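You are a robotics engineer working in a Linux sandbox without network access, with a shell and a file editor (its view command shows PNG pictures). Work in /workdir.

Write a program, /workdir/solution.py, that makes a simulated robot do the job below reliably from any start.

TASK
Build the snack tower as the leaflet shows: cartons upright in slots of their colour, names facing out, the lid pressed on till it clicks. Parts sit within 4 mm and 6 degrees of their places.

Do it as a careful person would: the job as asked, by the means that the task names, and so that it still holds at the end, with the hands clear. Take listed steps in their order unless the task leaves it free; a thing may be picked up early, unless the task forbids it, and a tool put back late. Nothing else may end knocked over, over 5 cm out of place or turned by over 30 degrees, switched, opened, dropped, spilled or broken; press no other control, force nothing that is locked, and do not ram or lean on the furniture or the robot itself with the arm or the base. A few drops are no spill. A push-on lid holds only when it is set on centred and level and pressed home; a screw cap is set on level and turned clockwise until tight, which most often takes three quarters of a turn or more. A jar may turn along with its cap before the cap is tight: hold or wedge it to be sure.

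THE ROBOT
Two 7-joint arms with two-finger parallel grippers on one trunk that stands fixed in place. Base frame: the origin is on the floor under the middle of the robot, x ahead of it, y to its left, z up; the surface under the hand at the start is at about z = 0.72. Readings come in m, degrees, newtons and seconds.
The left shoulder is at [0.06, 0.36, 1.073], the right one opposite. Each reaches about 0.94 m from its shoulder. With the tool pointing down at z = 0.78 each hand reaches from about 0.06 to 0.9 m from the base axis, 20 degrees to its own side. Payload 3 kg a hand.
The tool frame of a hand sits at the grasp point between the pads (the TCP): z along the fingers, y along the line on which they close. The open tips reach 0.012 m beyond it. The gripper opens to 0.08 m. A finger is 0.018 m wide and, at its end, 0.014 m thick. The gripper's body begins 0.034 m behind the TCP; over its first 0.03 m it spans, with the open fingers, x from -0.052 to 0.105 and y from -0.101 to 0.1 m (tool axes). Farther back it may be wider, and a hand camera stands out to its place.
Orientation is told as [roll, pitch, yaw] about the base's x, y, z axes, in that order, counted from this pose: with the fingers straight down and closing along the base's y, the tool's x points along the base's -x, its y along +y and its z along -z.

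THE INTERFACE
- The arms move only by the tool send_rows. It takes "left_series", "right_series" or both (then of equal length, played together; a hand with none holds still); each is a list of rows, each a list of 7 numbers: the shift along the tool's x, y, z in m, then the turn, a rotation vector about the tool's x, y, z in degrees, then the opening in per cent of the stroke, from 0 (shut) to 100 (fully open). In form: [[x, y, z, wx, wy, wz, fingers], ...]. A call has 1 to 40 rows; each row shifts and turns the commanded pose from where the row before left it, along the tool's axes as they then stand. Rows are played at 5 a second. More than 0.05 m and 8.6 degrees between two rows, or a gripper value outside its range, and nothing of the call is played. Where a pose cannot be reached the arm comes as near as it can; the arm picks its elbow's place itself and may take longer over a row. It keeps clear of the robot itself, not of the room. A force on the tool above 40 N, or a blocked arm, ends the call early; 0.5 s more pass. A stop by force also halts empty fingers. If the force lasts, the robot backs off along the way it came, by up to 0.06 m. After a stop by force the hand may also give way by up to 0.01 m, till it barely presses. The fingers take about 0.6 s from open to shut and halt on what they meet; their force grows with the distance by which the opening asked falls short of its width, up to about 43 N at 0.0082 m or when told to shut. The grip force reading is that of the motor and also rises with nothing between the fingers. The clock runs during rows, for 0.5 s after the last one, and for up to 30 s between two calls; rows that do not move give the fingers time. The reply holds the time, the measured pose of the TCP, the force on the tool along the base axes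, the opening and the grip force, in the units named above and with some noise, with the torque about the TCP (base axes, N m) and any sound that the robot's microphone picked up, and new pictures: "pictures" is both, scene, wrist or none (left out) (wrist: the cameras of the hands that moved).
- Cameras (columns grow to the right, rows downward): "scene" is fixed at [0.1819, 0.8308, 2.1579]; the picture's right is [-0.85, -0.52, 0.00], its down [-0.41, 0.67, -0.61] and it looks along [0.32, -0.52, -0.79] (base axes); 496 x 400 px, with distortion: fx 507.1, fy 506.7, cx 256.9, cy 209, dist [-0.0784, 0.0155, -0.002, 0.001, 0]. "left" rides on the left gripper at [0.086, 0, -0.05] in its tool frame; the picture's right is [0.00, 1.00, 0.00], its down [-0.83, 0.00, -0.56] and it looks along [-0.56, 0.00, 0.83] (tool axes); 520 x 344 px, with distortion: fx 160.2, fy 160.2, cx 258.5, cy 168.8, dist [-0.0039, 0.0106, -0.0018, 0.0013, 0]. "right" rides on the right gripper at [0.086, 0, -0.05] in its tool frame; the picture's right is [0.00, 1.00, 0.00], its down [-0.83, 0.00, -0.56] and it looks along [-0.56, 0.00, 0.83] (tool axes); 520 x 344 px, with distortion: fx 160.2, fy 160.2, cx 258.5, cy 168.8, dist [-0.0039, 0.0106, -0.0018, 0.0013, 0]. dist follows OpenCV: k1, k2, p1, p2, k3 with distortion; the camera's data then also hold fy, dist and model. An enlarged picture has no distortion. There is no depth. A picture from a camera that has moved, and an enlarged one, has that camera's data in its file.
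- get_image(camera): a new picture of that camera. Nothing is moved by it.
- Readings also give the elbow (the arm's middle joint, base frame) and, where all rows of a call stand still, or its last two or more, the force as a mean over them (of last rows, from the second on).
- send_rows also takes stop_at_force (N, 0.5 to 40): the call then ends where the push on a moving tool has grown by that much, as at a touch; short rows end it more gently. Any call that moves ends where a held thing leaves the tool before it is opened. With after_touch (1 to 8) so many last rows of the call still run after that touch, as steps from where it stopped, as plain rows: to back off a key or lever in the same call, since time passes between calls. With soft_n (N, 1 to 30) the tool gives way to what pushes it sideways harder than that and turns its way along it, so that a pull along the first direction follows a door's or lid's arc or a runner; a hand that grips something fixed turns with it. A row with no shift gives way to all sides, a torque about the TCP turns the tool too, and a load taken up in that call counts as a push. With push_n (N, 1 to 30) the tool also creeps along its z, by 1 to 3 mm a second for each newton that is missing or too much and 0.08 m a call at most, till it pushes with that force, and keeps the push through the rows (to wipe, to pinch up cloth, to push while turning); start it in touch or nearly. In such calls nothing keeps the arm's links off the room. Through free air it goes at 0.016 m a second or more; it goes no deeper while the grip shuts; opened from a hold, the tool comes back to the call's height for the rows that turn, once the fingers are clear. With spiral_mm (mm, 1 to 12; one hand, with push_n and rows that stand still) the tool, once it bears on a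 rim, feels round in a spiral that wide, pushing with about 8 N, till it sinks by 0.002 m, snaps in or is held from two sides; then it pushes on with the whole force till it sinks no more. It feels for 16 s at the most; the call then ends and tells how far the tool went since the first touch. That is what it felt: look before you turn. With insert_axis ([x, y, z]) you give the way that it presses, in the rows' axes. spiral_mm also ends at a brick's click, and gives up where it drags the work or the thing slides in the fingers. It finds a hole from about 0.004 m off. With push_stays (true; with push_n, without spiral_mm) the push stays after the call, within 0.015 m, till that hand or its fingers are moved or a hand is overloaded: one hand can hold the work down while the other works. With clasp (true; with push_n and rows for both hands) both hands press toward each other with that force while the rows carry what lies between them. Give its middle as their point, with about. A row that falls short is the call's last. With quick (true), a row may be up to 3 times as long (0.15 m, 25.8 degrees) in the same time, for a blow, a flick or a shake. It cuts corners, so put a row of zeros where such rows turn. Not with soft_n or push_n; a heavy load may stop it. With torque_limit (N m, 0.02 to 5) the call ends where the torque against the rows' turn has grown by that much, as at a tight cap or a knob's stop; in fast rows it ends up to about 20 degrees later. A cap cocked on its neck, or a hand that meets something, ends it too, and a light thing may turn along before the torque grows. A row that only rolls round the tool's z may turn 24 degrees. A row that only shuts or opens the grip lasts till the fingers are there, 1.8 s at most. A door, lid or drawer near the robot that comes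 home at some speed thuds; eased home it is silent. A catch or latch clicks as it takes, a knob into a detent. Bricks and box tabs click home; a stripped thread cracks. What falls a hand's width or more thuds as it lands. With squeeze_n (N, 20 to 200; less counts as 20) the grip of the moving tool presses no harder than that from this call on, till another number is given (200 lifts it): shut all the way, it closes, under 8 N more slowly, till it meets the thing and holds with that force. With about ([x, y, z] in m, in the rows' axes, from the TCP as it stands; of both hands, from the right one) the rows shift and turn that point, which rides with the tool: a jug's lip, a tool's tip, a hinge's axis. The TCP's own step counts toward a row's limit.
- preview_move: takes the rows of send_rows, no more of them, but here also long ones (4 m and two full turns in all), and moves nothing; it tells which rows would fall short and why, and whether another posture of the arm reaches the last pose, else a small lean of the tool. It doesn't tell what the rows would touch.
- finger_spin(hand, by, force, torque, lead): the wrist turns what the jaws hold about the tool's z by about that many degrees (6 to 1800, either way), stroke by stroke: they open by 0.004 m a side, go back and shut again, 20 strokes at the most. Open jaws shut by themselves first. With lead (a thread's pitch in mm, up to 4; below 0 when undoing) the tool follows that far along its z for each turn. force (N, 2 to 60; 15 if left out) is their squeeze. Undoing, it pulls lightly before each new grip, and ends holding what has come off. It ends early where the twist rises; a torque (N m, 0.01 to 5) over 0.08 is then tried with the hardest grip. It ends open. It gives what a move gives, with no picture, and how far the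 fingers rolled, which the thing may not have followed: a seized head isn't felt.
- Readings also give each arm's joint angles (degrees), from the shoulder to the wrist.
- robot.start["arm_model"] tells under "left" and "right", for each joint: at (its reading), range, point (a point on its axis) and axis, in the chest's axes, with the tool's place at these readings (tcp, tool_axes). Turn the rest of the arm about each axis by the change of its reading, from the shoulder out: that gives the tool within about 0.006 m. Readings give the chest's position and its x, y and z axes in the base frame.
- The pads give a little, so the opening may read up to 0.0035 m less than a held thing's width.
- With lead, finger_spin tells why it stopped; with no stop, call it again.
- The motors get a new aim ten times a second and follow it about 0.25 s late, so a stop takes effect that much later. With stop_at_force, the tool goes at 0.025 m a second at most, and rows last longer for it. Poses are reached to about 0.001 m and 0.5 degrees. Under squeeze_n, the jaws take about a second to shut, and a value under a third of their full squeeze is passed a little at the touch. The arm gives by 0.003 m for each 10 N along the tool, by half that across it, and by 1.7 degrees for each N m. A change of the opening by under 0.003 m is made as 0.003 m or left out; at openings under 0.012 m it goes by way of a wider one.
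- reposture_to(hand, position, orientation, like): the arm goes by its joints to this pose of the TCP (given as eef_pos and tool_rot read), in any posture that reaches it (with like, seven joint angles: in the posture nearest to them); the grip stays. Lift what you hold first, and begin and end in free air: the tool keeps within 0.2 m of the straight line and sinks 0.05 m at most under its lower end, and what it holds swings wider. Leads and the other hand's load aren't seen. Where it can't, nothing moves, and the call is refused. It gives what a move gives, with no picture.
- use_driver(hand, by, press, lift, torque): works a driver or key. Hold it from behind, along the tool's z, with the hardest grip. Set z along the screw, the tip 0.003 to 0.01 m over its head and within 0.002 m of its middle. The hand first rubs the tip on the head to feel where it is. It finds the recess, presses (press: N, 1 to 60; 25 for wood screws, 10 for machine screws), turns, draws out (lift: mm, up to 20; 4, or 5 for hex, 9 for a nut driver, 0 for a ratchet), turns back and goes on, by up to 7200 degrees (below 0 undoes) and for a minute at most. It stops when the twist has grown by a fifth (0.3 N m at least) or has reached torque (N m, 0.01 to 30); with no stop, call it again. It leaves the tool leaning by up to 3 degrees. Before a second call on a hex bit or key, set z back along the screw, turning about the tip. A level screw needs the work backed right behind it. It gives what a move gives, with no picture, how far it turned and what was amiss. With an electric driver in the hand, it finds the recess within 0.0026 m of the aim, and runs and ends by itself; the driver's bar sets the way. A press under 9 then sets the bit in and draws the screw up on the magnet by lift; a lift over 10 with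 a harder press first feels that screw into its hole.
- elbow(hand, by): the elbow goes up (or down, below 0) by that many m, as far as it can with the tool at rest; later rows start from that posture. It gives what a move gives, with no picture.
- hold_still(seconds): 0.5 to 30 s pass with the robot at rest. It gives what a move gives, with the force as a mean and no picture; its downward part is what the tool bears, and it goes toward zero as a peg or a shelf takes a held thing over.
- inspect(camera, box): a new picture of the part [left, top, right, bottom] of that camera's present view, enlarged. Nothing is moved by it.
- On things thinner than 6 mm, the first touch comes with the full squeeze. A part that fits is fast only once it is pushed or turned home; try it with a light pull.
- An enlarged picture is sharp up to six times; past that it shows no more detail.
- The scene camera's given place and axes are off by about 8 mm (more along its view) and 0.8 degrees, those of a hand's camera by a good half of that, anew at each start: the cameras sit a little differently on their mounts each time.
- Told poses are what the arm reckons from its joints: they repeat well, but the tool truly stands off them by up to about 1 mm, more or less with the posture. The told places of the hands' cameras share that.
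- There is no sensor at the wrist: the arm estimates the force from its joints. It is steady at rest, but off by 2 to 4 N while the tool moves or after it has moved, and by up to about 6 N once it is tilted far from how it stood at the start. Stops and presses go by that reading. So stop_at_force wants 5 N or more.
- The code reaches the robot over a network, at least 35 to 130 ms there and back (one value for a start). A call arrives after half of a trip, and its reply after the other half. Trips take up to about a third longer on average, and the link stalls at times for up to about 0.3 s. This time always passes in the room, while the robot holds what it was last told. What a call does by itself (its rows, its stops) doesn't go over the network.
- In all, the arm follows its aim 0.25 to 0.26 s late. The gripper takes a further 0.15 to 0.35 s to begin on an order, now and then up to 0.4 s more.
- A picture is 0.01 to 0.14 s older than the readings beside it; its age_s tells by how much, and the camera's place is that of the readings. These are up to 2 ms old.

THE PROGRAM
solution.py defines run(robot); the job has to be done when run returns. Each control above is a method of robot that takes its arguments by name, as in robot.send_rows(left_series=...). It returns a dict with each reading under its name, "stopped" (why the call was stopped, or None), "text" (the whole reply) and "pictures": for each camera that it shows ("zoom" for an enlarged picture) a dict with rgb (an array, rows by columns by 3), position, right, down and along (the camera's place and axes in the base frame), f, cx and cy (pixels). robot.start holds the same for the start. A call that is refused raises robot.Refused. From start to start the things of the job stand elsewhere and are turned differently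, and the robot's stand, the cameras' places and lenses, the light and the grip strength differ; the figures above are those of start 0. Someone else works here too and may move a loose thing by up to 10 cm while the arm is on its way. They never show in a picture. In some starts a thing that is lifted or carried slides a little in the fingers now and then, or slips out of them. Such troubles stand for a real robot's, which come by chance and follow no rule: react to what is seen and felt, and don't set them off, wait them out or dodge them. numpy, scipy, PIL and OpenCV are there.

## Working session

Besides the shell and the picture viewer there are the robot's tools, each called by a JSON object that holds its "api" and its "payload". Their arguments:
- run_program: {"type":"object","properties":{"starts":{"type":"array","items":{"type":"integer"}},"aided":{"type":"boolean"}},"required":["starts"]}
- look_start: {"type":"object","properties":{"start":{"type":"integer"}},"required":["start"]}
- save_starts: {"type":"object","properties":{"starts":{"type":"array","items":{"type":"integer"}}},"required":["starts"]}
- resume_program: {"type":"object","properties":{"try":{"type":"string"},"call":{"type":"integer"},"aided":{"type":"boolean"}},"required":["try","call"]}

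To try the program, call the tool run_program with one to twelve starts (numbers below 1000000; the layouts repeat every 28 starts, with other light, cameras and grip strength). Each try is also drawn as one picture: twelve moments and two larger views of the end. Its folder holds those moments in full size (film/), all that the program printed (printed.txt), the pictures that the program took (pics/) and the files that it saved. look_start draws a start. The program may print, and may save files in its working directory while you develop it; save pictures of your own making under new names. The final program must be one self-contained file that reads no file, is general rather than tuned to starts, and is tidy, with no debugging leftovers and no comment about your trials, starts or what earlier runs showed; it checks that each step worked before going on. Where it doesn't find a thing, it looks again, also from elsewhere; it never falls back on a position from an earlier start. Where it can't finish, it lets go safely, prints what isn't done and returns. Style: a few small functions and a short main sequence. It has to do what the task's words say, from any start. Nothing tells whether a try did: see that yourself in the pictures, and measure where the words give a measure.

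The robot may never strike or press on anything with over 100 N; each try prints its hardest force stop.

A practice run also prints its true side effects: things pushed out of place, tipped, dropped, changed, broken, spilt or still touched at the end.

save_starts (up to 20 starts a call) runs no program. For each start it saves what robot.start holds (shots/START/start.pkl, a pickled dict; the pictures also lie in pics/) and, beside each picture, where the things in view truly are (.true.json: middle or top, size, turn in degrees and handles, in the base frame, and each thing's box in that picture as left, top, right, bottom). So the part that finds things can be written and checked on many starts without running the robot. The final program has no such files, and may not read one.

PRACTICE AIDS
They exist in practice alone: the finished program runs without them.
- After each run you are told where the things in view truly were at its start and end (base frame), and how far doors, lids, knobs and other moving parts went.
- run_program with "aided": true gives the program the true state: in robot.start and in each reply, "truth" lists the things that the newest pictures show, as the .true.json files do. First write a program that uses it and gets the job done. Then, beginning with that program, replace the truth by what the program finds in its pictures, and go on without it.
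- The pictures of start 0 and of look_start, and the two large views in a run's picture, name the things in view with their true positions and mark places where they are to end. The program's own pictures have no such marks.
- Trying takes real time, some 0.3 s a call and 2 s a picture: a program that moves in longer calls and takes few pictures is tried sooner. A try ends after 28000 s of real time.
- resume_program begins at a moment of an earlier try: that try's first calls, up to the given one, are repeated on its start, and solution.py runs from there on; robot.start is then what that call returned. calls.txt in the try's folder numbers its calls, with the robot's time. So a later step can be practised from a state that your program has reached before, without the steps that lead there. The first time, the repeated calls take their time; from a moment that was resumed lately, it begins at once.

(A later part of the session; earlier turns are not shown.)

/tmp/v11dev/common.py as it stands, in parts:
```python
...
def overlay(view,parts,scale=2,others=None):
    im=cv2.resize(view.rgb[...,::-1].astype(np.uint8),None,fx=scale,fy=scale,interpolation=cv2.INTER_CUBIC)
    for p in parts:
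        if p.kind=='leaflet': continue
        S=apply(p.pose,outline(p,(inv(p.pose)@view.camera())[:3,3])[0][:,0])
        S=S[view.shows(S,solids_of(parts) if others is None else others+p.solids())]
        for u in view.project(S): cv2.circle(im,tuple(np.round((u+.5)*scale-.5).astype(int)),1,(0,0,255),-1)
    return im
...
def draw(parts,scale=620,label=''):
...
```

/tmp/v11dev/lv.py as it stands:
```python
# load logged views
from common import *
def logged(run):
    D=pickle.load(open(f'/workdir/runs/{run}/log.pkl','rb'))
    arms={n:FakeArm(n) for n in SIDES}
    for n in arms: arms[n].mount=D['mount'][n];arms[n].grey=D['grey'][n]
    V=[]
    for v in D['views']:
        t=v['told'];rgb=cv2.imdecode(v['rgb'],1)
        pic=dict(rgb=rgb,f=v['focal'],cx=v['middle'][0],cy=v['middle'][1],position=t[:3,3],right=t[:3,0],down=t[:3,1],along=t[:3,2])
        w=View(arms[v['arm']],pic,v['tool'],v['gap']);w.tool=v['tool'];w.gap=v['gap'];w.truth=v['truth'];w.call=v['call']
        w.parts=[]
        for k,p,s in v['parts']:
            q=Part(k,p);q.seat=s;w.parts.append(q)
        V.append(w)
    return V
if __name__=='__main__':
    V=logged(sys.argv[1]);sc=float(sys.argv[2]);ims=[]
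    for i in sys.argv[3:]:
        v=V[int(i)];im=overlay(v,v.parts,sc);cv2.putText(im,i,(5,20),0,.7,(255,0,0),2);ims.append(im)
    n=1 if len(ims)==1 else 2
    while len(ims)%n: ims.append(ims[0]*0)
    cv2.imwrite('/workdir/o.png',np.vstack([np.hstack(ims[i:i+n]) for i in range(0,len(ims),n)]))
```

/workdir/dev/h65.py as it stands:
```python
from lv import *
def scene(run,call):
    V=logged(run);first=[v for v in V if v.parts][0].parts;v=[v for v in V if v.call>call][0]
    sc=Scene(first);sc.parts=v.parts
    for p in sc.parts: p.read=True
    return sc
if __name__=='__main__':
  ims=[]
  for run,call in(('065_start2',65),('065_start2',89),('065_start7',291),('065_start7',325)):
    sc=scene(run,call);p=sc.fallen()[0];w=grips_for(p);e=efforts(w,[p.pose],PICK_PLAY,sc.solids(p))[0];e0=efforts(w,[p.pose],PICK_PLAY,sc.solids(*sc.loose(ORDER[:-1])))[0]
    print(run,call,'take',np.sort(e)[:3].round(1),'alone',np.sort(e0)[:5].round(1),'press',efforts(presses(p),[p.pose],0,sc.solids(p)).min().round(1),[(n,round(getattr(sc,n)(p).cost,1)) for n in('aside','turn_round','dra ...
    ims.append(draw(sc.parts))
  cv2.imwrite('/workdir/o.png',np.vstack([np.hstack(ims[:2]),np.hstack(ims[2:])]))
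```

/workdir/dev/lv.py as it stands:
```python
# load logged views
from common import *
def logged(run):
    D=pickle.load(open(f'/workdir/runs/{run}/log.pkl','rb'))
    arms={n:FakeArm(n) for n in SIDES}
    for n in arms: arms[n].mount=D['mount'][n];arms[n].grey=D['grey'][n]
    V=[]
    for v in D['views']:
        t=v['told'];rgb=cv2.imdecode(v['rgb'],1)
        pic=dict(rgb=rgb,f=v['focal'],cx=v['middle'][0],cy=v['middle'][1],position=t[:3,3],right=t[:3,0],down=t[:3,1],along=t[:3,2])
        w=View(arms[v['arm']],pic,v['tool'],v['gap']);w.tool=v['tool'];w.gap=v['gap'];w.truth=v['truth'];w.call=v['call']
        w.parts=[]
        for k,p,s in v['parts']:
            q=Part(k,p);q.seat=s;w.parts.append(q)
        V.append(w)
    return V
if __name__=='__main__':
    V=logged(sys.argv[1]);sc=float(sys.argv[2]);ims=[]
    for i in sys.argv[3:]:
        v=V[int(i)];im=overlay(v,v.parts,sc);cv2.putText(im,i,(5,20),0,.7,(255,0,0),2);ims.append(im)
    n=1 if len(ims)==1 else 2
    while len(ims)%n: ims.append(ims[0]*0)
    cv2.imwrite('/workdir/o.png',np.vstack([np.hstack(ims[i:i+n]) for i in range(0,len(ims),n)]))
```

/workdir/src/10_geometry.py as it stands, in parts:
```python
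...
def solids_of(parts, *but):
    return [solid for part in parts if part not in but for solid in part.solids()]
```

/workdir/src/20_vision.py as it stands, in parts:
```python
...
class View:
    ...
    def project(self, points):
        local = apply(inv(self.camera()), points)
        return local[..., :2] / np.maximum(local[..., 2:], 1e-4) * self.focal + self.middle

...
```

{"api": "run_program", "payload": {"starts": [0,3,6,9,12,15,18,21,23,26], "aided": true}}

```text
start 0: the program ran to its end; ended at 909 s after 465 calls; force stops 0; side effects: none; picture: runs/067_start0/film.png
truly, at the start (base frame, m): large round tier middle [0.796, -0.07, 0.731], turned -90.0 degrees; yellow wafer carton middle [0.611, -0.099, 0.764], turned -27.0 degrees; green cracker carton middle [0.803, 0.101, 0.764], turned 75.0 degrees; yellow wafer carton middle [0.573, 0.053, 0.764], turned 17.0 degrees; green cracker carton middle [0.697, 0.152, 0.764], turned -85.0 degrees; yellow wafer carton middle [0.58, 0.126, 0.764], turned 138.0 degrees; green cracker carton middle [0.889, 0.108, 0.764], turned 76.0 degrees; gold square column middle [0.624, -0.012, 0.771], turned 75.0 degrees; small round tier middle [0.835, -0.293, 0.762], turned -76.0 degrees; purple sweet carton middle [0.598, 0.221, 0.755], turned 129.0 degrees; purple sweet carton middle [0.614, -0.374, 0.755], turned -19.0 degrees; purple sweet carton middle [0.57, -0.237, 0.755], turned -124.0 degrees; purple sweet carton middle [0.724, -0.35, 0.755], turned 150.0 degrees; pink thank-you topper middle [0.676, -0.345, 0.78], turned -90.0 degrees; round lid with gold knob middle [0.684, -0.234, 0.738], turned -94.0 degrees; banknote on a skewer middle [0.652, -0.5, 0.849], turned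 -90.0 degrees
truly, at the end (base frame, m): large round tier middle [0.752, -0.088, 0.731], turned -107.0 degrees; yellow wafer carton middle [0.698, -0.072, 0.77], turned -107.0 degrees; green cracker carton middle [0.745, -0.028, 0.77], turned -166.0 degrees; yellow wafer carton middle [0.774, -0.154, 0.77], turned 14.0 degrees; green cracker carton middle [0.713, -0.135, 0.77], turned -45.0 degrees; yellow wafer carton middle [0.808, -0.047, 0.77], turned 133.0 degrees; green cracker carton middle [0.823, -0.11, 0.77], turned 73.0 degrees; gold square column middle [0.76, -0.091, 0.777], turned -107.0 degrees; small round tier middle [0.76, -0.091, 0.858], turned 162.0 degrees; purple sweet carton middle [0.772, -0.054, 0.857], turned 162.0 degrees; purple sweet carton middle [0.723, -0.079, 0.857], turned -108.0 degrees; purple sweet carton middle [0.797, -0.103, 0.857], turned 72.0 degrees; purple sweet carton middle [0.749, -0.128, 0.857], turned -18.0 degrees; pink thank-you topper middle [0.76, -0.09, 0.96], turned -110.0 degrees; round lid with gold knob middle [0.76, -0.091, 0.912], turned 152.0 degrees; banknote on a skewer middle [0.592, -0.545, 0.849], turned -90.0 degrees
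Looking again: DROP green
Looking again: DROP green
Looking again: DROP green
Looking again: DROP column
The tower is built.
real 737s cpu 50s views 121

start 3: the program ran to its end; ended at 879 s after 454 calls; force stops 0; side effects: none; picture: runs/067_start3/film.png
truly, at the start (base frame, m): large round tier middle [0.755, -0.103, 0.731], turned -3.0 degrees; yellow wafer carton middle [0.577, 0.124, 0.764], turned -70.0 degrees; green cracker carton middle [0.649, 0.103, 0.764], turned 68.0 degrees; yellow wafer carton middle [0.802, 0.049, 0.764], turned -63.0 degrees; green cracker carton middle [0.583, 0.05, 0.764], turned 101.0 degrees; yellow wafer carton middle [0.599, -0.109, 0.764], turned 38.0 degrees; green cracker carton middle [0.894, 0.102, 0.764], turned 62.0 degrees; gold square column middle [0.609, -0.19, 0.771], turned -107.0 degrees; small round tier middle [0.79, -0.41, 0.762], turned 165.0 degrees; purple sweet carton middle [0.807, -0.241, 0.755], turned -22.0 degrees; purple sweet carton middle [0.741, -0.253, 0.755], turned -25.0 degrees; purple sweet carton middle [0.669, -0.428, 0.755], turned -46.0 degrees; purple sweet carton middle [0.809, -0.298, 0.755], turned -166.0 degrees; pink thank-you topper middle [0.626, -0.395, 0.78], turned -90.0 degrees; round lid with gold knob middle [0.607, -0.288, 0.738], turned -90.0 degrees; banknote on a skewer middle [0.542, -0.595, 0.849], turned -90.0 degrees
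truly, at the end (base frame, m): large round tier middle [0.755, -0.103, 0.731], turned -3.0 degrees; yellow wafer carton middle [0.752, -0.16, 0.77], turned -3.0 degrees; green cracker carton middle [0.81, -0.13, 0.77], turned 58.0 degrees; yellow wafer carton middle [0.701, -0.059, 0.77], turned -123.0 degrees; green cracker carton middle [0.76, -0.031, 0.77], turned 177.0 degrees; yellow wafer carton middle [0.814, -0.066, 0.77], turned 118.0 degrees; green cracker carton middle [0.697, -0.125, 0.77], turned -63.0 degrees; gold square column middle [0.756, -0.095, 0.777], turned 177.0 degrees; small round tier middle [0.756, -0.095, 0.858], turned 87.0 degrees; purple sweet carton middle [0.795, -0.097, 0.857], turned 87.0 degrees; purple sweet carton middle [0.754, -0.135, 0.857], turned -3.0 degrees; purple sweet carton middle [0.758, -0.057, 0.857], turned 177.0 degrees; purple sweet carton middle [0.717, -0.093, 0.857], turned -93.0 degrees; pink thank-you topper middle [0.755, -0.095, 0.96], turned -5.0 degrees; round lid with gold knob middle [0.756, -0.095, 0.912], turned -54.0 degrees; banknote on a skewer middle [0.542, -0.595, 0.849], turned -90.0 degrees
Looking again: DROP green
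Looking again: DROP purple
Looking again: DROP purple
Looking again: DROP purple
The tower is built.
real 697s cpu 42s views 114

start 6: the program ran to its end; ended at 405 s after 190 calls; force stops 0; side effects: none; picture: runs/067_start6/film.png
truly, at the start (base frame, m): large round tier middle [0.776, -0.003, 0.731], turned 90.0 degrees; yellow wafer carton middle [0.571, -0.143, 0.764], turned -21.0 degrees; green cracker carton middle [0.54, -0.218, 0.764], turned -86.0 degrees; yellow wafer carton middle [0.624, 0.007, 0.764], turned -142.0 degrees; green cracker carton middle [0.589, 0.16, 0.764], turned 72.0 degrees; yellow wafer carton middle [0.801, 0.171, 0.764], turned -26.0 degrees; green cracker carton middle [0.776, -0.154, 0.764], turned -157.0 degrees; gold square column middle [0.604, -0.062, 0.771], turned -96.0 degrees; small round tier middle [0.909, -0.419, 0.762], turned -165.0 degrees; purple sweet carton middle [0.715, -0.438, 0.755], turned 39.0 degrees; purple sweet carton middle [0.684, -0.158, 0.755], turned 106.0 degrees; purple sweet carton middle [0.623, -0.483, 0.755], turned 1.0 degrees; purple sweet carton middle [0.803, -0.247, 0.755], turned -133.0 degrees; pink thank-you topper middle [0.676, -0.395, 0.78], turned -90.0 degrees; round lid with gold knob middle [0.639, -0.265, 0.738], turned -102.0 degrees; banknote on a skewer middle [0.652, -0.55, 0.849], turned -90.0 degrees
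truly, at the end (base frame, m): large round tier middle [0.746, -0.042, 0.731], turned 91.0 degrees; yellow wafer carton middle [0.802, -0.041, 0.77], turned 91.0 degrees; green cracker carton middle [0.672, -0.045, 0.77], turned -88.0 degrees; yellow wafer carton middle [0.706, -0.1, 0.77], turned -28.0 degrees; green cracker carton middle [0.772, -0.099, 0.77], turned 32.0 degrees; yellow wafer carton middle [0.703, 0.013, 0.77], turned -148.0 degrees; green cracker carton middle [0.769, 0.014, 0.77], turned 152.0 degrees; gold square column middle [0.738, -0.043, 0.777], turned -89.0 degrees; small round tier middle [0.954, -0.446, 0.762], turned -164.0 degrees; purple sweet carton middle [0.715, -0.438, 0.755], turned 39.0 degrees; purple sweet carton middle [0.684, -0.158, 0.755], turned 106.0 degrees; purple sweet carton middle [0.623, -0.483, 0.755], turned 1.0 degrees; purple sweet carton middle [0.803, -0.247, 0.755], turned -133.0 degrees; pink thank-you topper middle [0.676, -0.395, 0.78], turned -90.0 degrees; round lid with gold knob middle [0.639, -0.265, 0.738], turned -102.0 degrees; banknote on a skewer middle [0.592, -0.595, 0.849], turned -90.0 degrees
Looking again: the small tier is not where it was
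Stopped: no way to move the next part
Not in place: small tier, purple, lid, topper
real 357s cpu 30s views 55

start 9: the program ran to its end; ended at 1159 s after 527 calls; force stops 0; side effects: none; picture: runs/067_start9/film.png
truly, at the start (base frame, m): large round tier middle [0.796, 0.03, 0.731], turned -90.0 degrees; yellow wafer carton middle [0.529, 0.101, 0.764], turned 72.0 degrees; green cracker carton middle [0.596, 0.173, 0.764], turned 112.0 degrees; yellow wafer carton middle [0.613, -0.036, 0.764], turned 168.0 degrees; green cracker carton middle [0.716, 0.242, 0.764], turned 154.0 degrees; yellow wafer carton middle [0.854, 0.182, 0.764], turned 132.0 degrees; green cracker carton middle [0.78, 0.307, 0.764], turned -165.0 degrees; gold square column middle [0.658, 0.037, 0.771], turned 4.0 degrees; small round tier middle [0.824, -0.242, 0.762], turned -8.0 degrees; purple sweet carton middle [0.585, 0.069, 0.755], turned 69.0 degrees; purple sweet carton middle [0.585, -0.234, 0.755], turned -30.0 degrees; purple sweet carton middle [0.546, -0.074, 0.755], turned 94.0 degrees; purple sweet carton middle [0.634, -0.319, 0.755], turned 118.0 degrees; pink thank-you topper middle [0.676, -0.245, 0.78], turned -90.0 degrees; round lid with gold knob middle [0.661, -0.13, 0.738], turned -83.0 degrees; banknote on a skewer middle [0.652, -0.4, 0.849], turned -90.0 degrees
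truly, at the end (base frame, m): large round tier middle [0.724, 0.031, 0.731], turned -90.0 degrees; yellow wafer carton middle [0.765, -0.025, 0.77], turned 30.0 degrees; green cracker carton middle [0.7, -0.026, 0.77], turned -30.0 degrees; yellow wafer carton middle [0.668, 0.031, 0.77], turned -90.0 degrees; green cracker carton middle [0.7, 0.087, 0.77], turned -150.0 degrees; yellow wafer carton middle [0.766, 0.087, 0.77], turned 150.0 degrees; green cracker carton middle [0.798, 0.031, 0.77], turned 90.0 degrees; gold square column middle [0.733, 0.031, 0.777], turned -90.0 degrees; small round tier middle [0.733, 0.031, 0.858], turned 178.0 degrees; purple sweet carton middle [0.694, 0.033, 0.857], turned -92.0 degrees; purple sweet carton middle [0.732, -0.008, 0.857], turned -2.0 degrees; purple sweet carton middle [0.771, 0.03, 0.857], turned 88.0 degrees; purple sweet carton middle [0.734, 0.07, 0.857], turned 178.0 degrees; pink thank-you topper middle [0.732, 0.032, 0.96], turned -93.0 degrees; round lid with gold knob middle [0.733, 0.031, 0.912], turned -9.0 degrees; banknote on a skewer middle [0.592, -0.445, 0.849], turned -90.0 degrees
Looking again: the small tier is not where it was
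Looking again: DROP yellow
Looking again: DROP yellow
Looking again: DROP yellow
Looking again: DROP small tier
The tower is built.
real 975s cpu 113s views 134

start 12: the program ran to its end; ended at 871 s after 444 calls; force stops 0; side effects: none; picture: runs/067_start12/film.png
truly, at the start (base frame, m): large round tier middle [0.732, 0.009, 0.731], turned -84.0 degrees; yellow wafer carton middle [0.514, 0.011, 0.764], turned 71.0 degrees; green cracker carton middle [0.56, 0.01, 0.764], turned 91.0 degrees; yellow wafer carton middle [0.494, -0.166, 0.764], turned 175.0 degrees; green cracker carton middle [0.78, 0.216, 0.764], turned 78.0 degrees; yellow wafer carton middle [0.549, 0.121, 0.764], turned 159.0 degrees; green cracker carton middle [0.663, 0.181, 0.764], turned 172.0 degrees; gold square column middle [0.763, 0.15, 0.771], turned -9.0 degrees; small round tier middle [0.782, -0.328, 0.762], turned 102.0 degrees; purple sweet carton middle [0.524, -0.079, 0.755], turned 52.0 degrees; purple sweet carton middle [0.584, 0.213, 0.755], turned -81.0 degrees; purple sweet carton middle [0.785, -0.212, 0.755], turned 39.0 degrees; purple sweet carton middle [0.522, -0.234, 0.755], turned -160.0 degrees; pink thank-you topper middle [0.626, -0.296, 0.78], turned -90.0 degrees; round lid with gold knob middle [0.62, -0.168, 0.738], turned -83.0 degrees; banknote on a skewer middle [0.602, -0.45, 0.849], turned -90.0 degrees
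truly, at the end (base frame, m): large round tier middle [0.732, 0.009, 0.731], turned -84.0 degrees; yellow wafer carton middle [0.767, 0.069, 0.77], turned 156.0 degrees; green cracker carton middle [0.714, -0.048, 0.77], turned -24.0 degrees; yellow wafer carton middle [0.676, 0.003, 0.77], turned -85.0 degrees; green cracker carton middle [0.806, 0.016, 0.77], turned 95.0 degrees; yellow wafer carton middle [0.777, -0.043, 0.77], turned 36.0 degrees; green cracker carton middle [0.702, 0.062, 0.77], turned -144.0 degrees; gold square column middle [0.74, 0.01, 0.777], turned -174.0 degrees; small round tier middle [0.741, 0.009, 0.858], turned -175.0 degrees; purple sweet carton middle [0.702, 0.006, 0.857], turned -85.0 degrees; purple sweet carton middle [0.744, -0.03, 0.857], turned 5.0 degrees; purple sweet carton middle [0.779, 0.013, 0.857], turned 95.0 degrees; purple sweet carton middle [0.737, 0.048, 0.857], turned -175.0 degrees; pink thank-you topper middle [0.742, 0.009, 0.96], turned -83.0 degrees; round lid with gold knob middle [0.741, 0.009, 0.912], turned 13.0 degrees; banknote on a skewer middle [0.542, -0.495, 0.849], turned -90.0 degrees
Looking again: DROP yellow
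Looking again: DROP small tier
Looking again: DROP purple
Looking again: DROP purple
The tower is built.
real 672s cpu 44s views 112

start 15: the program ran to its end; ended at 854 s after 430 calls; force stops 0; side effects: none; picture: runs/067_start15/film.png
truly, at the start (base frame, m): large round tier middle [0.796, -0.07, 0.731], turned -90.0 degrees; yellow wafer carton middle [0.541, -0.209, 0.764], turned -162.0 degrees; green cracker carton middle [0.65, -0.046, 0.764], turned -142.0 degrees; yellow wafer carton middle [0.775, 0.111, 0.764], turned -94.0 degrees; green cracker carton middle [0.613, 0.055, 0.764], turned 105.0 degrees; yellow wafer carton middle [0.679, 0.063, 0.764], turned -100.0 degrees; green cracker carton middle [0.599, 0.137, 0.764], turned 97.0 degrees; gold square column middle [0.568, -0.095, 0.771], turned -158.0 degrees; small round tier middle [0.834, -0.32, 0.762], turned 6.0 degrees; purple sweet carton middle [0.606, -0.393, 0.755], turned 133.0 degrees; purple sweet carton middle [0.766, -0.214, 0.755], turned -151.0 degrees; purple sweet carton middle [0.568, -0.016, 0.755], turned -105.0 degrees; purple sweet carton middle [0.727, -0.391, 0.755], turned -141.0 degrees; pink thank-you topper middle [0.676, -0.345, 0.78], turned -90.0 degrees; round lid with gold knob middle [0.642, -0.226, 0.738], turned -86.0 degrees; banknote on a skewer middle [0.652, -0.5, 0.849], turned -90.0 degrees
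truly, at the end (base frame, m): large round tier middle [0.755, -0.097, 0.731], turned -37.0 degrees; yellow wafer carton middle [0.721, -0.142, 0.77], turned -38.0 degrees; green cracker carton middle [0.696, -0.082, 0.77], turned -97.0 degrees; yellow wafer carton middle [0.735, -0.031, 0.77], turned -157.0 degrees; green cracker carton middle [0.799, -0.04, 0.77], turned 142.0 degrees; yellow wafer carton middle [0.825, -0.099, 0.77], turned 83.0 degrees; green cracker carton middle [0.785, -0.151, 0.77], turned 23.0 degrees; gold square column middle [0.76, -0.091, 0.777], turned -127.0 degrees; small round tier middle [0.761, -0.091, 0.858], turned -37.0 degrees; purple sweet carton middle [0.73, -0.067, 0.857], turned -127.0 degrees; purple sweet carton middle [0.784, -0.06, 0.857], turned 143.0 degrees; purple sweet carton middle [0.737, -0.122, 0.857], turned -37.0 degrees; purple sweet carton middle [0.792, -0.114, 0.857], turned 53.0 degrees; pink thank-you topper middle [0.761, -0.092, 0.96], turned -39.0 degrees; round lid with gold knob middle [0.761, -0.091, 0.912], turned -37.0 degrees; banknote on a skewer middle [0.592, -0.545, 0.849], turned -90.0 degrees
Looking again: DROP green
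Looking again: DROP column
Looking again: DROP small tier
Looking again: DROP small tier
The tower is built.
real 698s cpu 46s views 113

start 18: the program ran to its end; ended at 730 s after 324 calls; force stops 0; side effects: none; picture: runs/067_start18/film.png
truly, at the start (base frame, m): large round tier middle [0.796, 0.03, 0.731], turned -90.0 degrees; yellow wafer carton middle [0.789, 0.245, 0.764], turned 109.0 degrees; green cracker carton middle [0.634, 0.002, 0.764], turned -94.0 degrees; yellow wafer carton middle [0.698, 0.19, 0.764], turned 34.0 degrees; green cracker carton middle [0.603, 0.251, 0.764], turned 178.0 degrees; yellow wafer carton middle [0.637, 0.091, 0.764], turned -78.0 degrees; green cracker carton middle [0.575, 0.181, 0.764], turned -6.0 degrees; gold square column middle [0.71, 0.277, 0.771], turned -57.0 degrees; small round tier middle [0.766, -0.259, 0.762], turned 97.0 degrees; purple sweet carton middle [0.583, 0.124, 0.755], turned 95.0 degrees; purple sweet carton middle [0.579, -0.228, 0.755], turned -101.0 degrees; purple sweet carton middle [0.875, -0.106, 0.755], turned 158.0 degrees; purple sweet carton middle [0.776, -0.111, 0.755], turned 99.0 degrees; pink thank-you topper middle [0.676, -0.246, 0.78], turned -90.0 degrees; round lid with gold knob middle [0.616, -0.108, 0.738], turned -91.0 degrees; banknote on a skewer middle [0.652, -0.4, 0.849], turned -90.0 degrees
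truly, at the end (base frame, m): large round tier middle [0.739, 0.005, 0.731], turned -55.0 degrees; yellow wafer carton middle [0.693, -0.027, 0.77], turned -55.0 degrees; green cracker carton middle [0.688, 0.036, 0.77], turned -115.0 degrees; yellow wafer carton middle [0.74, 0.074, 0.77], turned -175.0 degrees; green cracker carton middle [0.752, -0.055, 0.77], turned 6.0 degrees; yellow wafer carton middle [0.805, -0.017, 0.77], turned 65.0 degrees; green cracker carton middle [0.799, 0.047, 0.77], turned 125.0 degrees; gold square column middle [0.746, 0.01, 0.777], turned -144.0 degrees; small round tier middle [0.746, 0.011, 0.858], turned 36.0 degrees; purple sweet carton middle [0.714, -0.012, 0.857], turned -53.0 degrees; purple sweet carton middle [0.778, 0.033, 0.857], turned 126.0 degrees; purple sweet carton middle [0.894, -0.089, 0.728], turned 90.0 degrees; purple sweet carton middle [0.723, 0.041, 0.857], turned -144.0 degrees; pink thank-you topper middle [0.676, -0.246, 0.78], turned -90.0 degrees; round lid with gold knob middle [0.616, -0.108, 0.738], turned -91.0 degrees; banknote on a skewer middle [0.592, -0.445, 0.849], turned -90.0 degrees
Looking again: DROP purple
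Looking again: DROP purple
Stopped: no way to move the next part
Not in place: purple, lid, topper
real 637s cpu 89s views 86

start 21: the program ran to its end; ended at 1199 s after 564 calls; force stops 0; side effects: none; picture: runs/067_start21/film.png
truly, at the start (base frame, m): large round tier middle [0.796, -0.07, 0.731], turned -90.0 degrees; yellow wafer carton middle [0.597, 0.003, 0.764], turned -164.0 degrees; green cracker carton middle [0.646, 0.182, 0.764], turned 167.0 degrees; yellow wafer carton middle [0.801, 0.086, 0.764], turned 24.0 degrees; green cracker carton middle [0.569, 0.14, 0.764], turned 75.0 degrees; yellow wafer carton middle [0.742, 0.15, 0.764], turned 120.0 degrees; green cracker carton middle [0.563, -0.116, 0.764], turned 124.0 degrees; gold square column middle [0.597, 0.071, 0.771], turned 138.0 degrees; small round tier middle [0.824, -0.269, 0.762], turned -22.0 degrees; purple sweet carton middle [0.718, -0.34, 0.755], turned 96.0 degrees; purple sweet carton middle [0.632, -0.372, 0.755], turned 137.0 degrees; purple sweet carton middle [0.564, -0.293, 0.755], turned 42.0 degrees; purple sweet carton middle [0.593, -0.179, 0.755], turned -103.0 degrees; pink thank-you topper middle [0.676, -0.346, 0.78], turned -90.0 degrees; round lid with gold knob middle [0.675, -0.22, 0.738], turned -90.0 degrees; banknote on a skewer middle [0.652, -0.5, 0.849], turned -90.0 degrees
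truly, at the end (base frame, m): large round tier middle [0.738, -0.07, 0.731], turned -90.0 degrees; yellow wafer carton middle [0.779, -0.126, 0.77], turned 30.0 degrees; green cracker carton middle [0.714, -0.013, 0.77], turned -150.0 degrees; yellow wafer carton middle [0.681, -0.07, 0.77], turned -89.0 degrees; green cracker carton middle [0.713, -0.127, 0.77], turned -30.0 degrees; yellow wafer carton middle [0.778, -0.014, 0.77], turned 149.0 degrees; green cracker carton middle [0.813, -0.071, 0.77], turned 90.0 degrees; gold square column middle [0.747, -0.07, 0.777], turned -1.0 degrees; small round tier middle [0.747, -0.07, 0.858], turned 179.0 degrees; purple sweet carton middle [0.746, -0.109, 0.857], turned -2.0 degrees; purple sweet carton middle [0.747, -0.032, 0.857], turned 179.0 degrees; purple sweet carton middle [0.786, -0.071, 0.857], turned 89.0 degrees; purple sweet carton middle [0.708, -0.07, 0.857], turned -91.0 degrees; pink thank-you topper middle [0.745, -0.071, 0.96], turned -91.0 degrees; round lid with gold knob middle [0.747, -0.07, 0.912], turned 172.0 degrees; banknote on a skewer middle [0.592, -0.545, 0.849], turned -90.0 degrees
Looking again: DROP yellow
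Looking again: DROP green
Looking again: the green is not where it was
Looking again: DROP green
Looking again: stopped in row 4 (right hand): the held thing left the tool; the commanded pose is now the measured one
Looking again: DROP purple
The tower is built.
real 1116s cpu 190s views 149

start 23: the program ran to its end; ended at 1325 s after 482 calls; force stops 0; side effects: st wafer2 broken; picture: runs/067_start23/film.png
truly, at the start (base frame, m): large round tier middle [0.795, 0.05, 0.731], turned -90.0 degrees; yellow wafer carton middle [0.744, 0.186, 0.764], turned 179.0 degrees; green cracker carton middle [0.788, 0.231, 0.764], turned -174.0 degrees; yellow wafer carton middle [0.589, 0.037, 0.764], turned 141.0 degrees; green cracker carton middle [0.766, 0.292, 0.764], turned 148.0 degrees; yellow wafer carton middle [0.673, 0.187, 0.764], turned -40.0 degrees; green cracker carton middle [0.575, 0.29, 0.764], turned 79.0 degrees; gold square column middle [0.685, 0.254, 0.771], turned -175.0 degrees; small round tier middle [0.821, -0.181, 0.762], turned -82.0 degrees; purple sweet carton middle [0.65, 0.037, 0.755], turned 93.0 degrees; purple sweet carton middle [0.597, -0.322, 0.755], turned 170.0 degrees; purple sweet carton middle [0.845, -0.326, 0.755], turned -44.0 degrees; purple sweet carton middle [0.579, -0.031, 0.755], turned 177.0 degrees; pink thank-you topper middle [0.676, -0.245, 0.78], turned -90.0 degrees; round lid with gold knob middle [0.677, -0.121, 0.738], turned -92.0 degrees; banknote on a skewer middle [0.652, -0.4, 0.849], turned -90.0 degrees
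truly, at the end (base frame, m): large round tier middle [0.767, 0.055, 0.731], turned -125.0 degrees; yellow wafer carton middle [0.717, 0.212, 0.768], turned -168.0 degrees; green cracker carton middle [0.788, 0.231, 0.764], turned -174.0 degrees; yellow wafer carton middle [0.765, -0.013, 0.77], turned -5.0 degrees; green cracker carton middle [0.766, 0.292, 0.764], turned 148.0 degrees; yellow wafer carton middle [0.673, 0.187, 0.764], turned -40.0 degrees; green cracker carton middle [0.575, 0.29, 0.764], turned 79.0 degrees; gold square column middle [0.685, 0.256, 0.772], turned -173.0 degrees; small round tier middle [0.821, -0.181, 0.762], turned -82.0 degrees; purple sweet carton middle [0.65, 0.037, 0.755], turned 93.0 degrees; purple sweet carton middle [0.597, -0.322, 0.755], turned 170.0 degrees; purple sweet carton middle [0.845, -0.326, 0.755], turned -44.0 degrees; purple sweet carton middle [0.579, -0.031, 0.755], turned 177.0 degrees; pink thank-you topper middle [0.676, -0.245, 0.78], turned -90.0 degrees; round lid with gold knob middle [0.677, -0.121, 0.738], turned -92.0 degrees; banknote on a skewer middle [0.592, -0.445, 0.849], turned -90.0 degrees
Looking again: DROP yellow
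Looking again: the yellow is not where it was
Looking again: the yellow is not where it was
Looking again: the yellow is not where it was
Looking again: the fingers missed the yellow
Looking again: the fingers missed the yellow
Looking again: stopped in row 5 (left hand): the held thing left the tool; the commanded pose is now the measured one
Looking again: the yellow is not where it was
Looking again: the yellow is not where it was
Looking again: the yellow is not where it was
Looking again: the yellow is not where it was
Looking again: the yellow is not where it was
Looking again: the yellow is not where it was
Looking again: the yellow is not where it was
Looking again: the yellow is not where it was
Stopped: too much went wrong
Not in place: yellow, green, column, small tier, purple, lid, topper
real 1418s cpu 612s views 158

start 26: the program ran to its end; ended at 934 s after 474 calls; force stops 0; side effects: none; picture: runs/067_start26/film.png
truly, at the start (base frame, m): large round tier middle [0.767, 0.038, 0.731], turned -88.0 degrees; yellow wafer carton middle [0.588, 0.229, 0.764], turned -23.0 degrees; green cracker carton middle [0.75, 0.28, 0.764], turned -52.0 degrees; yellow wafer carton middle [0.505, 0.301, 0.764], turned -57.0 degrees; green cracker carton middle [0.546, 0.054, 0.764], turned 169.0 degrees; yellow wafer carton middle [0.612, 0.318, 0.764], turned -20.0 degrees; green cracker carton middle [0.495, 0.143, 0.764], turned -60.0 degrees; gold square column middle [0.684, 0.18, 0.771], turned -42.0 degrees; small round tier middle [0.765, -0.267, 0.762], turned 168.0 degrees; purple sweet carton middle [0.628, -0.001, 0.755], turned 87.0 degrees; purple sweet carton middle [0.54, -0.128, 0.755], turned -118.0 degrees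; purple sweet carton middle [0.549, -0.229, 0.755], turned 121.0 degrees; purple sweet carton middle [0.525, -0.299, 0.755], turned 159.0 degrees; pink thank-you topper middle [0.626, -0.245, 0.78], turned -90.0 degrees; round lid with gold knob middle [0.625, -0.12, 0.738], turned -90.0 degrees; banknote on a skewer middle [0.602, -0.4, 0.849], turned -90.0 degrees
truly, at the end (base frame, m): large round tier middle [0.738, 0.078, 0.731], turned -88.0 degrees; yellow wafer carton middle [0.682, 0.076, 0.77], turned -88.0 degrees; green cracker carton middle [0.716, 0.02, 0.77], turned -28.0 degrees; yellow wafer carton middle [0.782, 0.023, 0.77], turned 33.0 degrees; green cracker carton middle [0.712, 0.133, 0.77], turned -147.0 degrees; yellow wafer carton middle [0.777, 0.136, 0.77], turned 152.0 degrees; green cracker carton middle [0.811, 0.081, 0.77], turned 92.0 degrees; gold square column middle [0.747, 0.078, 0.777], turned -178.0 degrees; small round tier middle [0.747, 0.078, 0.858], turned -87.0 degrees; purple sweet carton middle [0.749, 0.04, 0.857], turned 3.0 degrees; purple sweet carton middle [0.746, 0.117, 0.857], turned -177.0 degrees; purple sweet carton middle [0.787, 0.08, 0.857], turned 93.0 degrees; purple sweet carton middle [0.709, 0.077, 0.857], turned -87.0 degrees; pink thank-you topper middle [0.746, 0.078, 0.96], turned -98.0 degrees; round lid with gold knob middle [0.747, 0.078, 0.912], turned 175.0 degrees; banknote on a skewer middle [0.542, -0.445, 0.849], turned -90.0 degrees
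Looking again: DROP purple
Looking again: stopped in row 4 (right hand): the held thing left the tool; the commanded pose is now the measured one
Looking again: DROP lid
Looking again: DROP topper
Looking again: DROP topper
The tower is built.
real 721s cpu 43s views 121
```

```bash
cd /workdir && grep -E " (take|drag) |RAISED|FALLEN|DROP|MOVED|fit find yellow" runs/067_start23/log.txt | head -24 | cut -c1-160; cd dev; cat > n67.py <<'E'
from h65 import *
L=open('/workdir/runs/067_start23/log.txt').read().split('DROP yellow')[-1];c=int(L.split('survey call ')[1].split()[0])
V=[v for v in logged('067_start23') if v.call>c][:9];print(c,[t for t in V[0].truth if t.get('tilt')])
ims=[]
for v in V[:8]:
    u=v.project(np.array([[.72,.21,.76]]))[0];im=cv2.copyMakeBorder(overlay(v,[p for p in V[8].parts if p.kind=='yellow'],2,solids_of(V[8].parts)),400,400,400,400,0)
    x,y=np.clip(u*2+400,150,np.array(im.shape[1::-1])-150).astype(int);ims.append(im[y-142:y+143,x-142:x+143])
S=[]
for run in('067_start6','067_start18'): S.append(draw(logged(run)[-1].parts))
cv2.imwrite('/workdir/o.png',np.vstack([np.hstack(ims[:4]),np.hstack(ims[4:]),np.hstack(S)]))
E
python3 n67.py
```

```text
  34.7     fit find yellow 0.51 [-1.2 2.9 0.0 | 0.0 0.0 2.9] ERR [ 9.8 73.9  0. ] yaw 43 tilt 0/0
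  34.7     fit find yellow 0.48 [-1.0 -3.4 0.0 | 0.0 0.0 10.9] ERR [ 7.  46.6  0. ] yaw 51 tilt 0/0
 113.5 take yellow cost 1.0 side 1 tilt 20 w52 (0.5891 0.0363 0.7200 y141.6 t0.0) -> 2 (0.8335 0.0767 0.7260 y114.4 t0.0) call 41
 125.4 MOVED call 48 yellow wafer carton [0.537, 0.08, 0.742] 141.0 tilt 90
 127.3 DROP yellow (0.5892 0.0367 0.7722 y141.0 t0.3)
 127.3 RAISED Surprise DROP yellow
 168.7 FALLEN yellow (0.5718 0.0526 0.7460 y-39.3 t90.0)ERR [0.7 0.4 4. ] yaw 180 tilt 90/90
 211.6 RAISED Surprise the yellow is not where it was
 283.0 RAISED Surprise the yellow is not where it was
 350.9 take yellow cost 0.5 side -1 tilt 55 w20 (0.5731 0.0583 0.7460 y-39.3 t90.0) -> None (0.5850 0.0300 0.7200 y-30.0 t0.0) call 126
 405.5 RAISED Surprise the yellow is not where it was
 445.7 take yellow cost 0.8 side 1 tilt 20 w52 (0.5792 0.0329 0.7200 y151.9 t0.0) -> 2 (0.8332 0.0766 0.7260 y114.5 t0.0) call 170
 474.2 RAISED Surprise the fingers missed the yellow
 515.3 take yellow cost 0.8 side 1 tilt 20 w52 (0.5778 0.0333 0.7200 y148.5 t0.0) -> 2 (0.8331 0.0766 0.7260 y114.5 t0.0) call 202
 546.1 RAISED Surprise the fingers missed the yellow
 589.3 take yellow cost 0.2 side -1 tilt 0 w20 (0.5772 0.0337 0.7200 y147.0 t0.0) -> 1 (0.7679 -0.0149 0.7260 y-5.5 t0.0) call 238
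 622.6 take yellow cost 1.2 side 1 tilt 0 w20 (0.7443 0.1854 0.7200 y179.2 t0.0) -> 0 (0.7210 0.0880 0.7260 y-125.5 t0.0) call 254
 644.8 MOVED call 263 yellow wafer carton [0.717, 0.212, 0.768] -168.0 tilt 41
 644.8 RAISED Surprise stopped in row 5 (left hand): the held thing left the tool; the commanded pose is now the measured one
 680.3     fit find yellow 0.60 [-3.1 0.3 0.0 | 0.0 0.0 3.6] ERR [-18.1  19.3  -4. ] yaw 172 tilt 41/0
 680.3 FALLEN yellow (0.6984 0.2696 0.7460 y61.6 t90.0)ERR [  4.4  43.9 -18. ] yaw 102 tilt 0/90
 724.0 RAISED Surprise the yellow is not where it was
 764.4     fit find yellow 0.59 [-3.1 -0.1 0.0 | 0.0 0.0 4.4] ERR [-18.1  18.9  -4. ] yaw 172 tilt 41/0
 764.4 FALLEN yellow
51 [{'name': 'yellow wafer carton', 'centre': [0.537, 0.08, 0.742], 'size': [0.052, 0.02, 0.088], 'yaw': 141.0, 'tilt': 90, 'foot_top_z': [0.716, 0.768]}, {'name': 'pink thank-you topper', 'centre': [0.676, -0.245, 0.78], 'size': [0.062, 0.005, 0.109], 'yaw': -90.0, 'tilt': 1, 'foot_top_z': [0.726, 0.835]}, {'name': 'banknote on a skewer', 'centre': [0.592, -0.445, 0.849], 'size': [0.065, 0.004, 0.246], 'yaw': -90.0, 'tilt': 1, 'foot_top_z': [0.726, 0.972]}]
```

View /workdir/o.png

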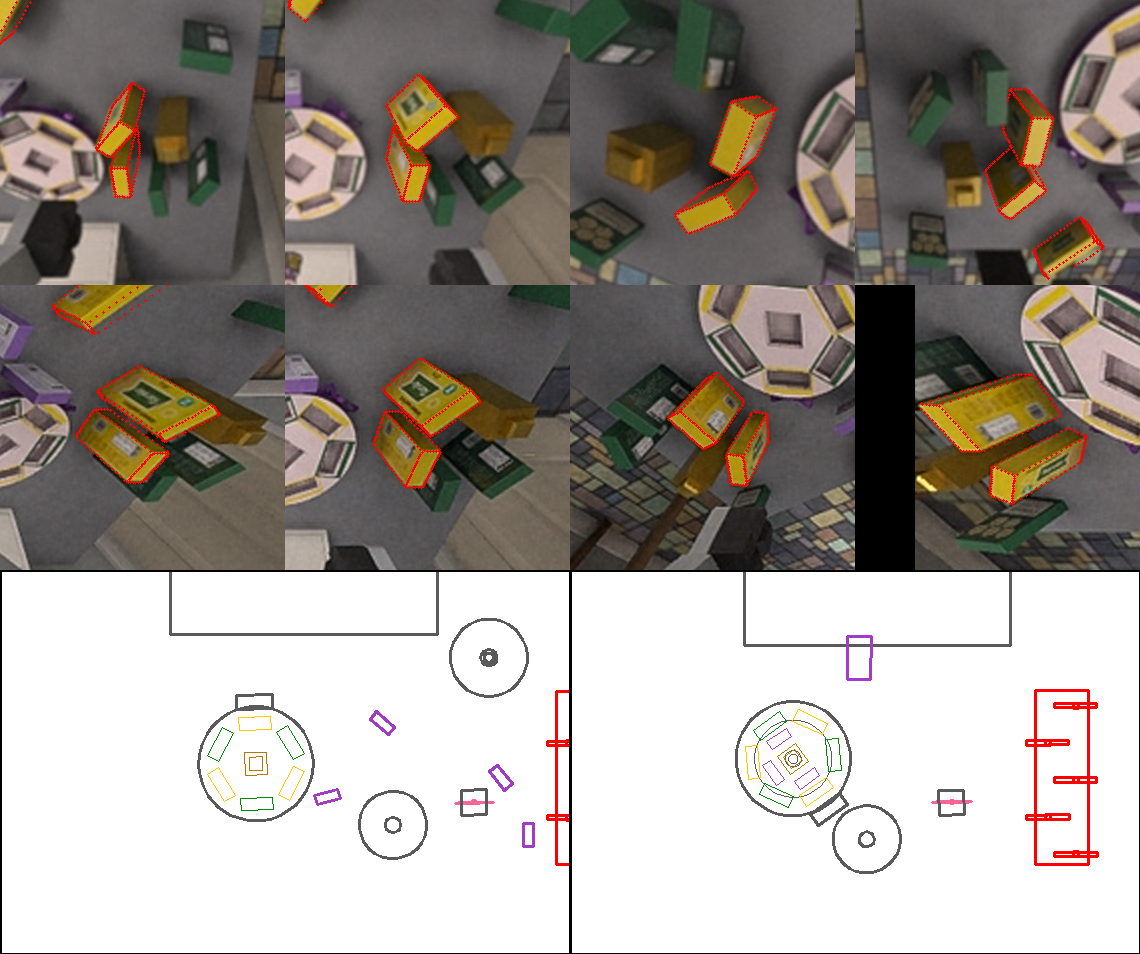

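```bash
cd /workdir && sed -n '/113.5 take yellow/,/127.3 RAISED/p' runs/067_start23/log.txt | cut -c1-200; sed -n '/445.7 take yellow/,/474.2 RAISED/p' runs/067_start23/log.txt | grep -v colour | cut -c1-200; sed -n 41,52p runs/067_start23/calls.txt; ls runs/067_start23; grep -h -A12 "take yellow.*w52\|take green.*w52" runs/067_start*/log.txt | grep -A8 put_in | grep -o "gap 0.0[0-9]*" | sort | uniq -c | tr '\n' ';'; grep -h MOVED runs/067*/log.txt | grep -E "yellow|green" | cut -c1-110 | head -30
```

```text
 113.5 take yellow cost 1.0 side 1 tilt 20 w52 (0.5891 0.0363 0.7200 y141.6 t0.0) -> 2 (0.8335 0.0767 0.7260 y114.4 t0.0) call 41
 118.1   view 16 call 43 left (0.5889 0.0368 0.8407 y-128.4 t19.9) gap 0.0624 elb 57 aimerr [0.1 -0.3 0.3 | -0.1 -0.1 0.0]
 118.1     fit confirm yellow 0.74 [-0.1 0.2 0.0 | 0.0 0.0 -0.3] ERR [ 0.1 -0.9  0. ] yaw 0 tilt 0/0
 118.1     colour yellow 0.46 1
 118.1     colour yellow 0.50 1
 123.5 put_in call 46
 124.6     !call 47 left stopped: stopped in row 3 (left hand): the held thing left the tool; the commanded pose is now the measured one heard: crack F [1.3, -1.4, 0.0] [0.5894, 0.0366, 0.8483] gap 0.
 125.4 MOVED call 48 yellow wafer carton [0.537, 0.08, 0.742] 141.0 tilt 90
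 127.3 DROP yellow (0.5892 0.0367 0.7722 y141.0 t0.3)
 127.3 RAISED Surprise DROP yellow
 445.7 take yellow cost 0.8 side 1 tilt 20 w52 (0.5792 0.0329 0.7200 y151.9 t0.0) -> 2 (0.8332 0.0766 0.7260 y114.5 t0.0) call 170
 462.8   view 56 call 173 left (0.5796 0.0327 0.8401 y-117.9 t20.1) gap 0.0633 elb 33 aimerr [-0.2 0.4 0.6 | -0.1 0.1 -0.2]
 462.8     fit confirm yellow 0.57 [0.7 0.9 0.0 | 0.0 0.0 -1.9] ERR [-4.8  1.4  0. ] yaw -0 tilt 0/0
 464.8   view 57 call 175 left (0.6188 0.0118 0.8705 y-118.4 t20.0) gap 0.0633 elb 34 aimerr [-0.1 -0.1 0.4 | -0.1 -0.0 0.2]
 466.6   view 58 call 177 left (0.5395 0.0540 0.8710 y-118.0 t20.0) gap 0.0633 elb 29 aimerr [-0.0 0.0 -0.0 | -0.1 0.0 -0.1]
 468.4     fit confirm yellow 0.59 [0.5 0.9 0.0 | 0.0 0.0 -2.3] ERR [-4.7  1.3  0. ] yaw -0 tilt 0/0
 474.2 RAISED Surprise the fingers missed the yellow
41 113.6 s inspect
42 118.1 s send_rows
43 118.1 s inspect
44 119.4 s send_rows
45 122.0 s send_rows
46 123.5 s send_rows
47 124.6 s send_rows
48 125.4 s send_rows
49 126.5 s send_rows
50 127.3 s send_rows
51 128.4 s send_rows
52 130.2 s send_rows
calls.txt
film
film.png
log.pkl
log.txt
pics
printed.txt
solution.py
      1 gap 0.0419;      2 gap 0.0492;      2 gap 0.0496;      2 gap 0.0499;      2 gap 0.05;      2 gap 0.0501;     10 gap 0.0502;      6 gap 0.0503;      3 gap 0.058;      1 gap 0.0581;      1 gap 0.0583;      2 gap 0.0585;      1 gap 0.0627;      1 gap 0.063;      2 gap 0.0633;      1 gap 0.0799;      1 gap 0.08; 174.0 MOVED call 76 yellow wafer carton [0.507, -0.153, 0.764] -178.0 tilt 0
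 204.4 MOVED call 87 yellow wafer carton [0.768, 0.045, 0.765] 141.0 tilt 7
 205.6 MOVED call 88 yellow wafer carton [0.764, 0.04, 0.764] 141.0 tilt 2
 297.6 MOVED call 131 green cracker carton [0.714, 0.164, 0.746] -105.0 tilt 90
 631.6 MOVED call 281 green cracker carton [0.639, -0.169, 0.755] 135.0 tilt 77
 125.4 MOVED call 48 yellow wafer carton [0.537, 0.08, 0.742] 141.0 tilt 90
 644.8 MOVED call 263 yellow wafer carton [0.717, 0.212, 0.768] -168.0 tilt 41
 373.0 MOVED call 155 yellow wafer carton [0.731, 0.154, 0.746] 72.0 tilt 90
```

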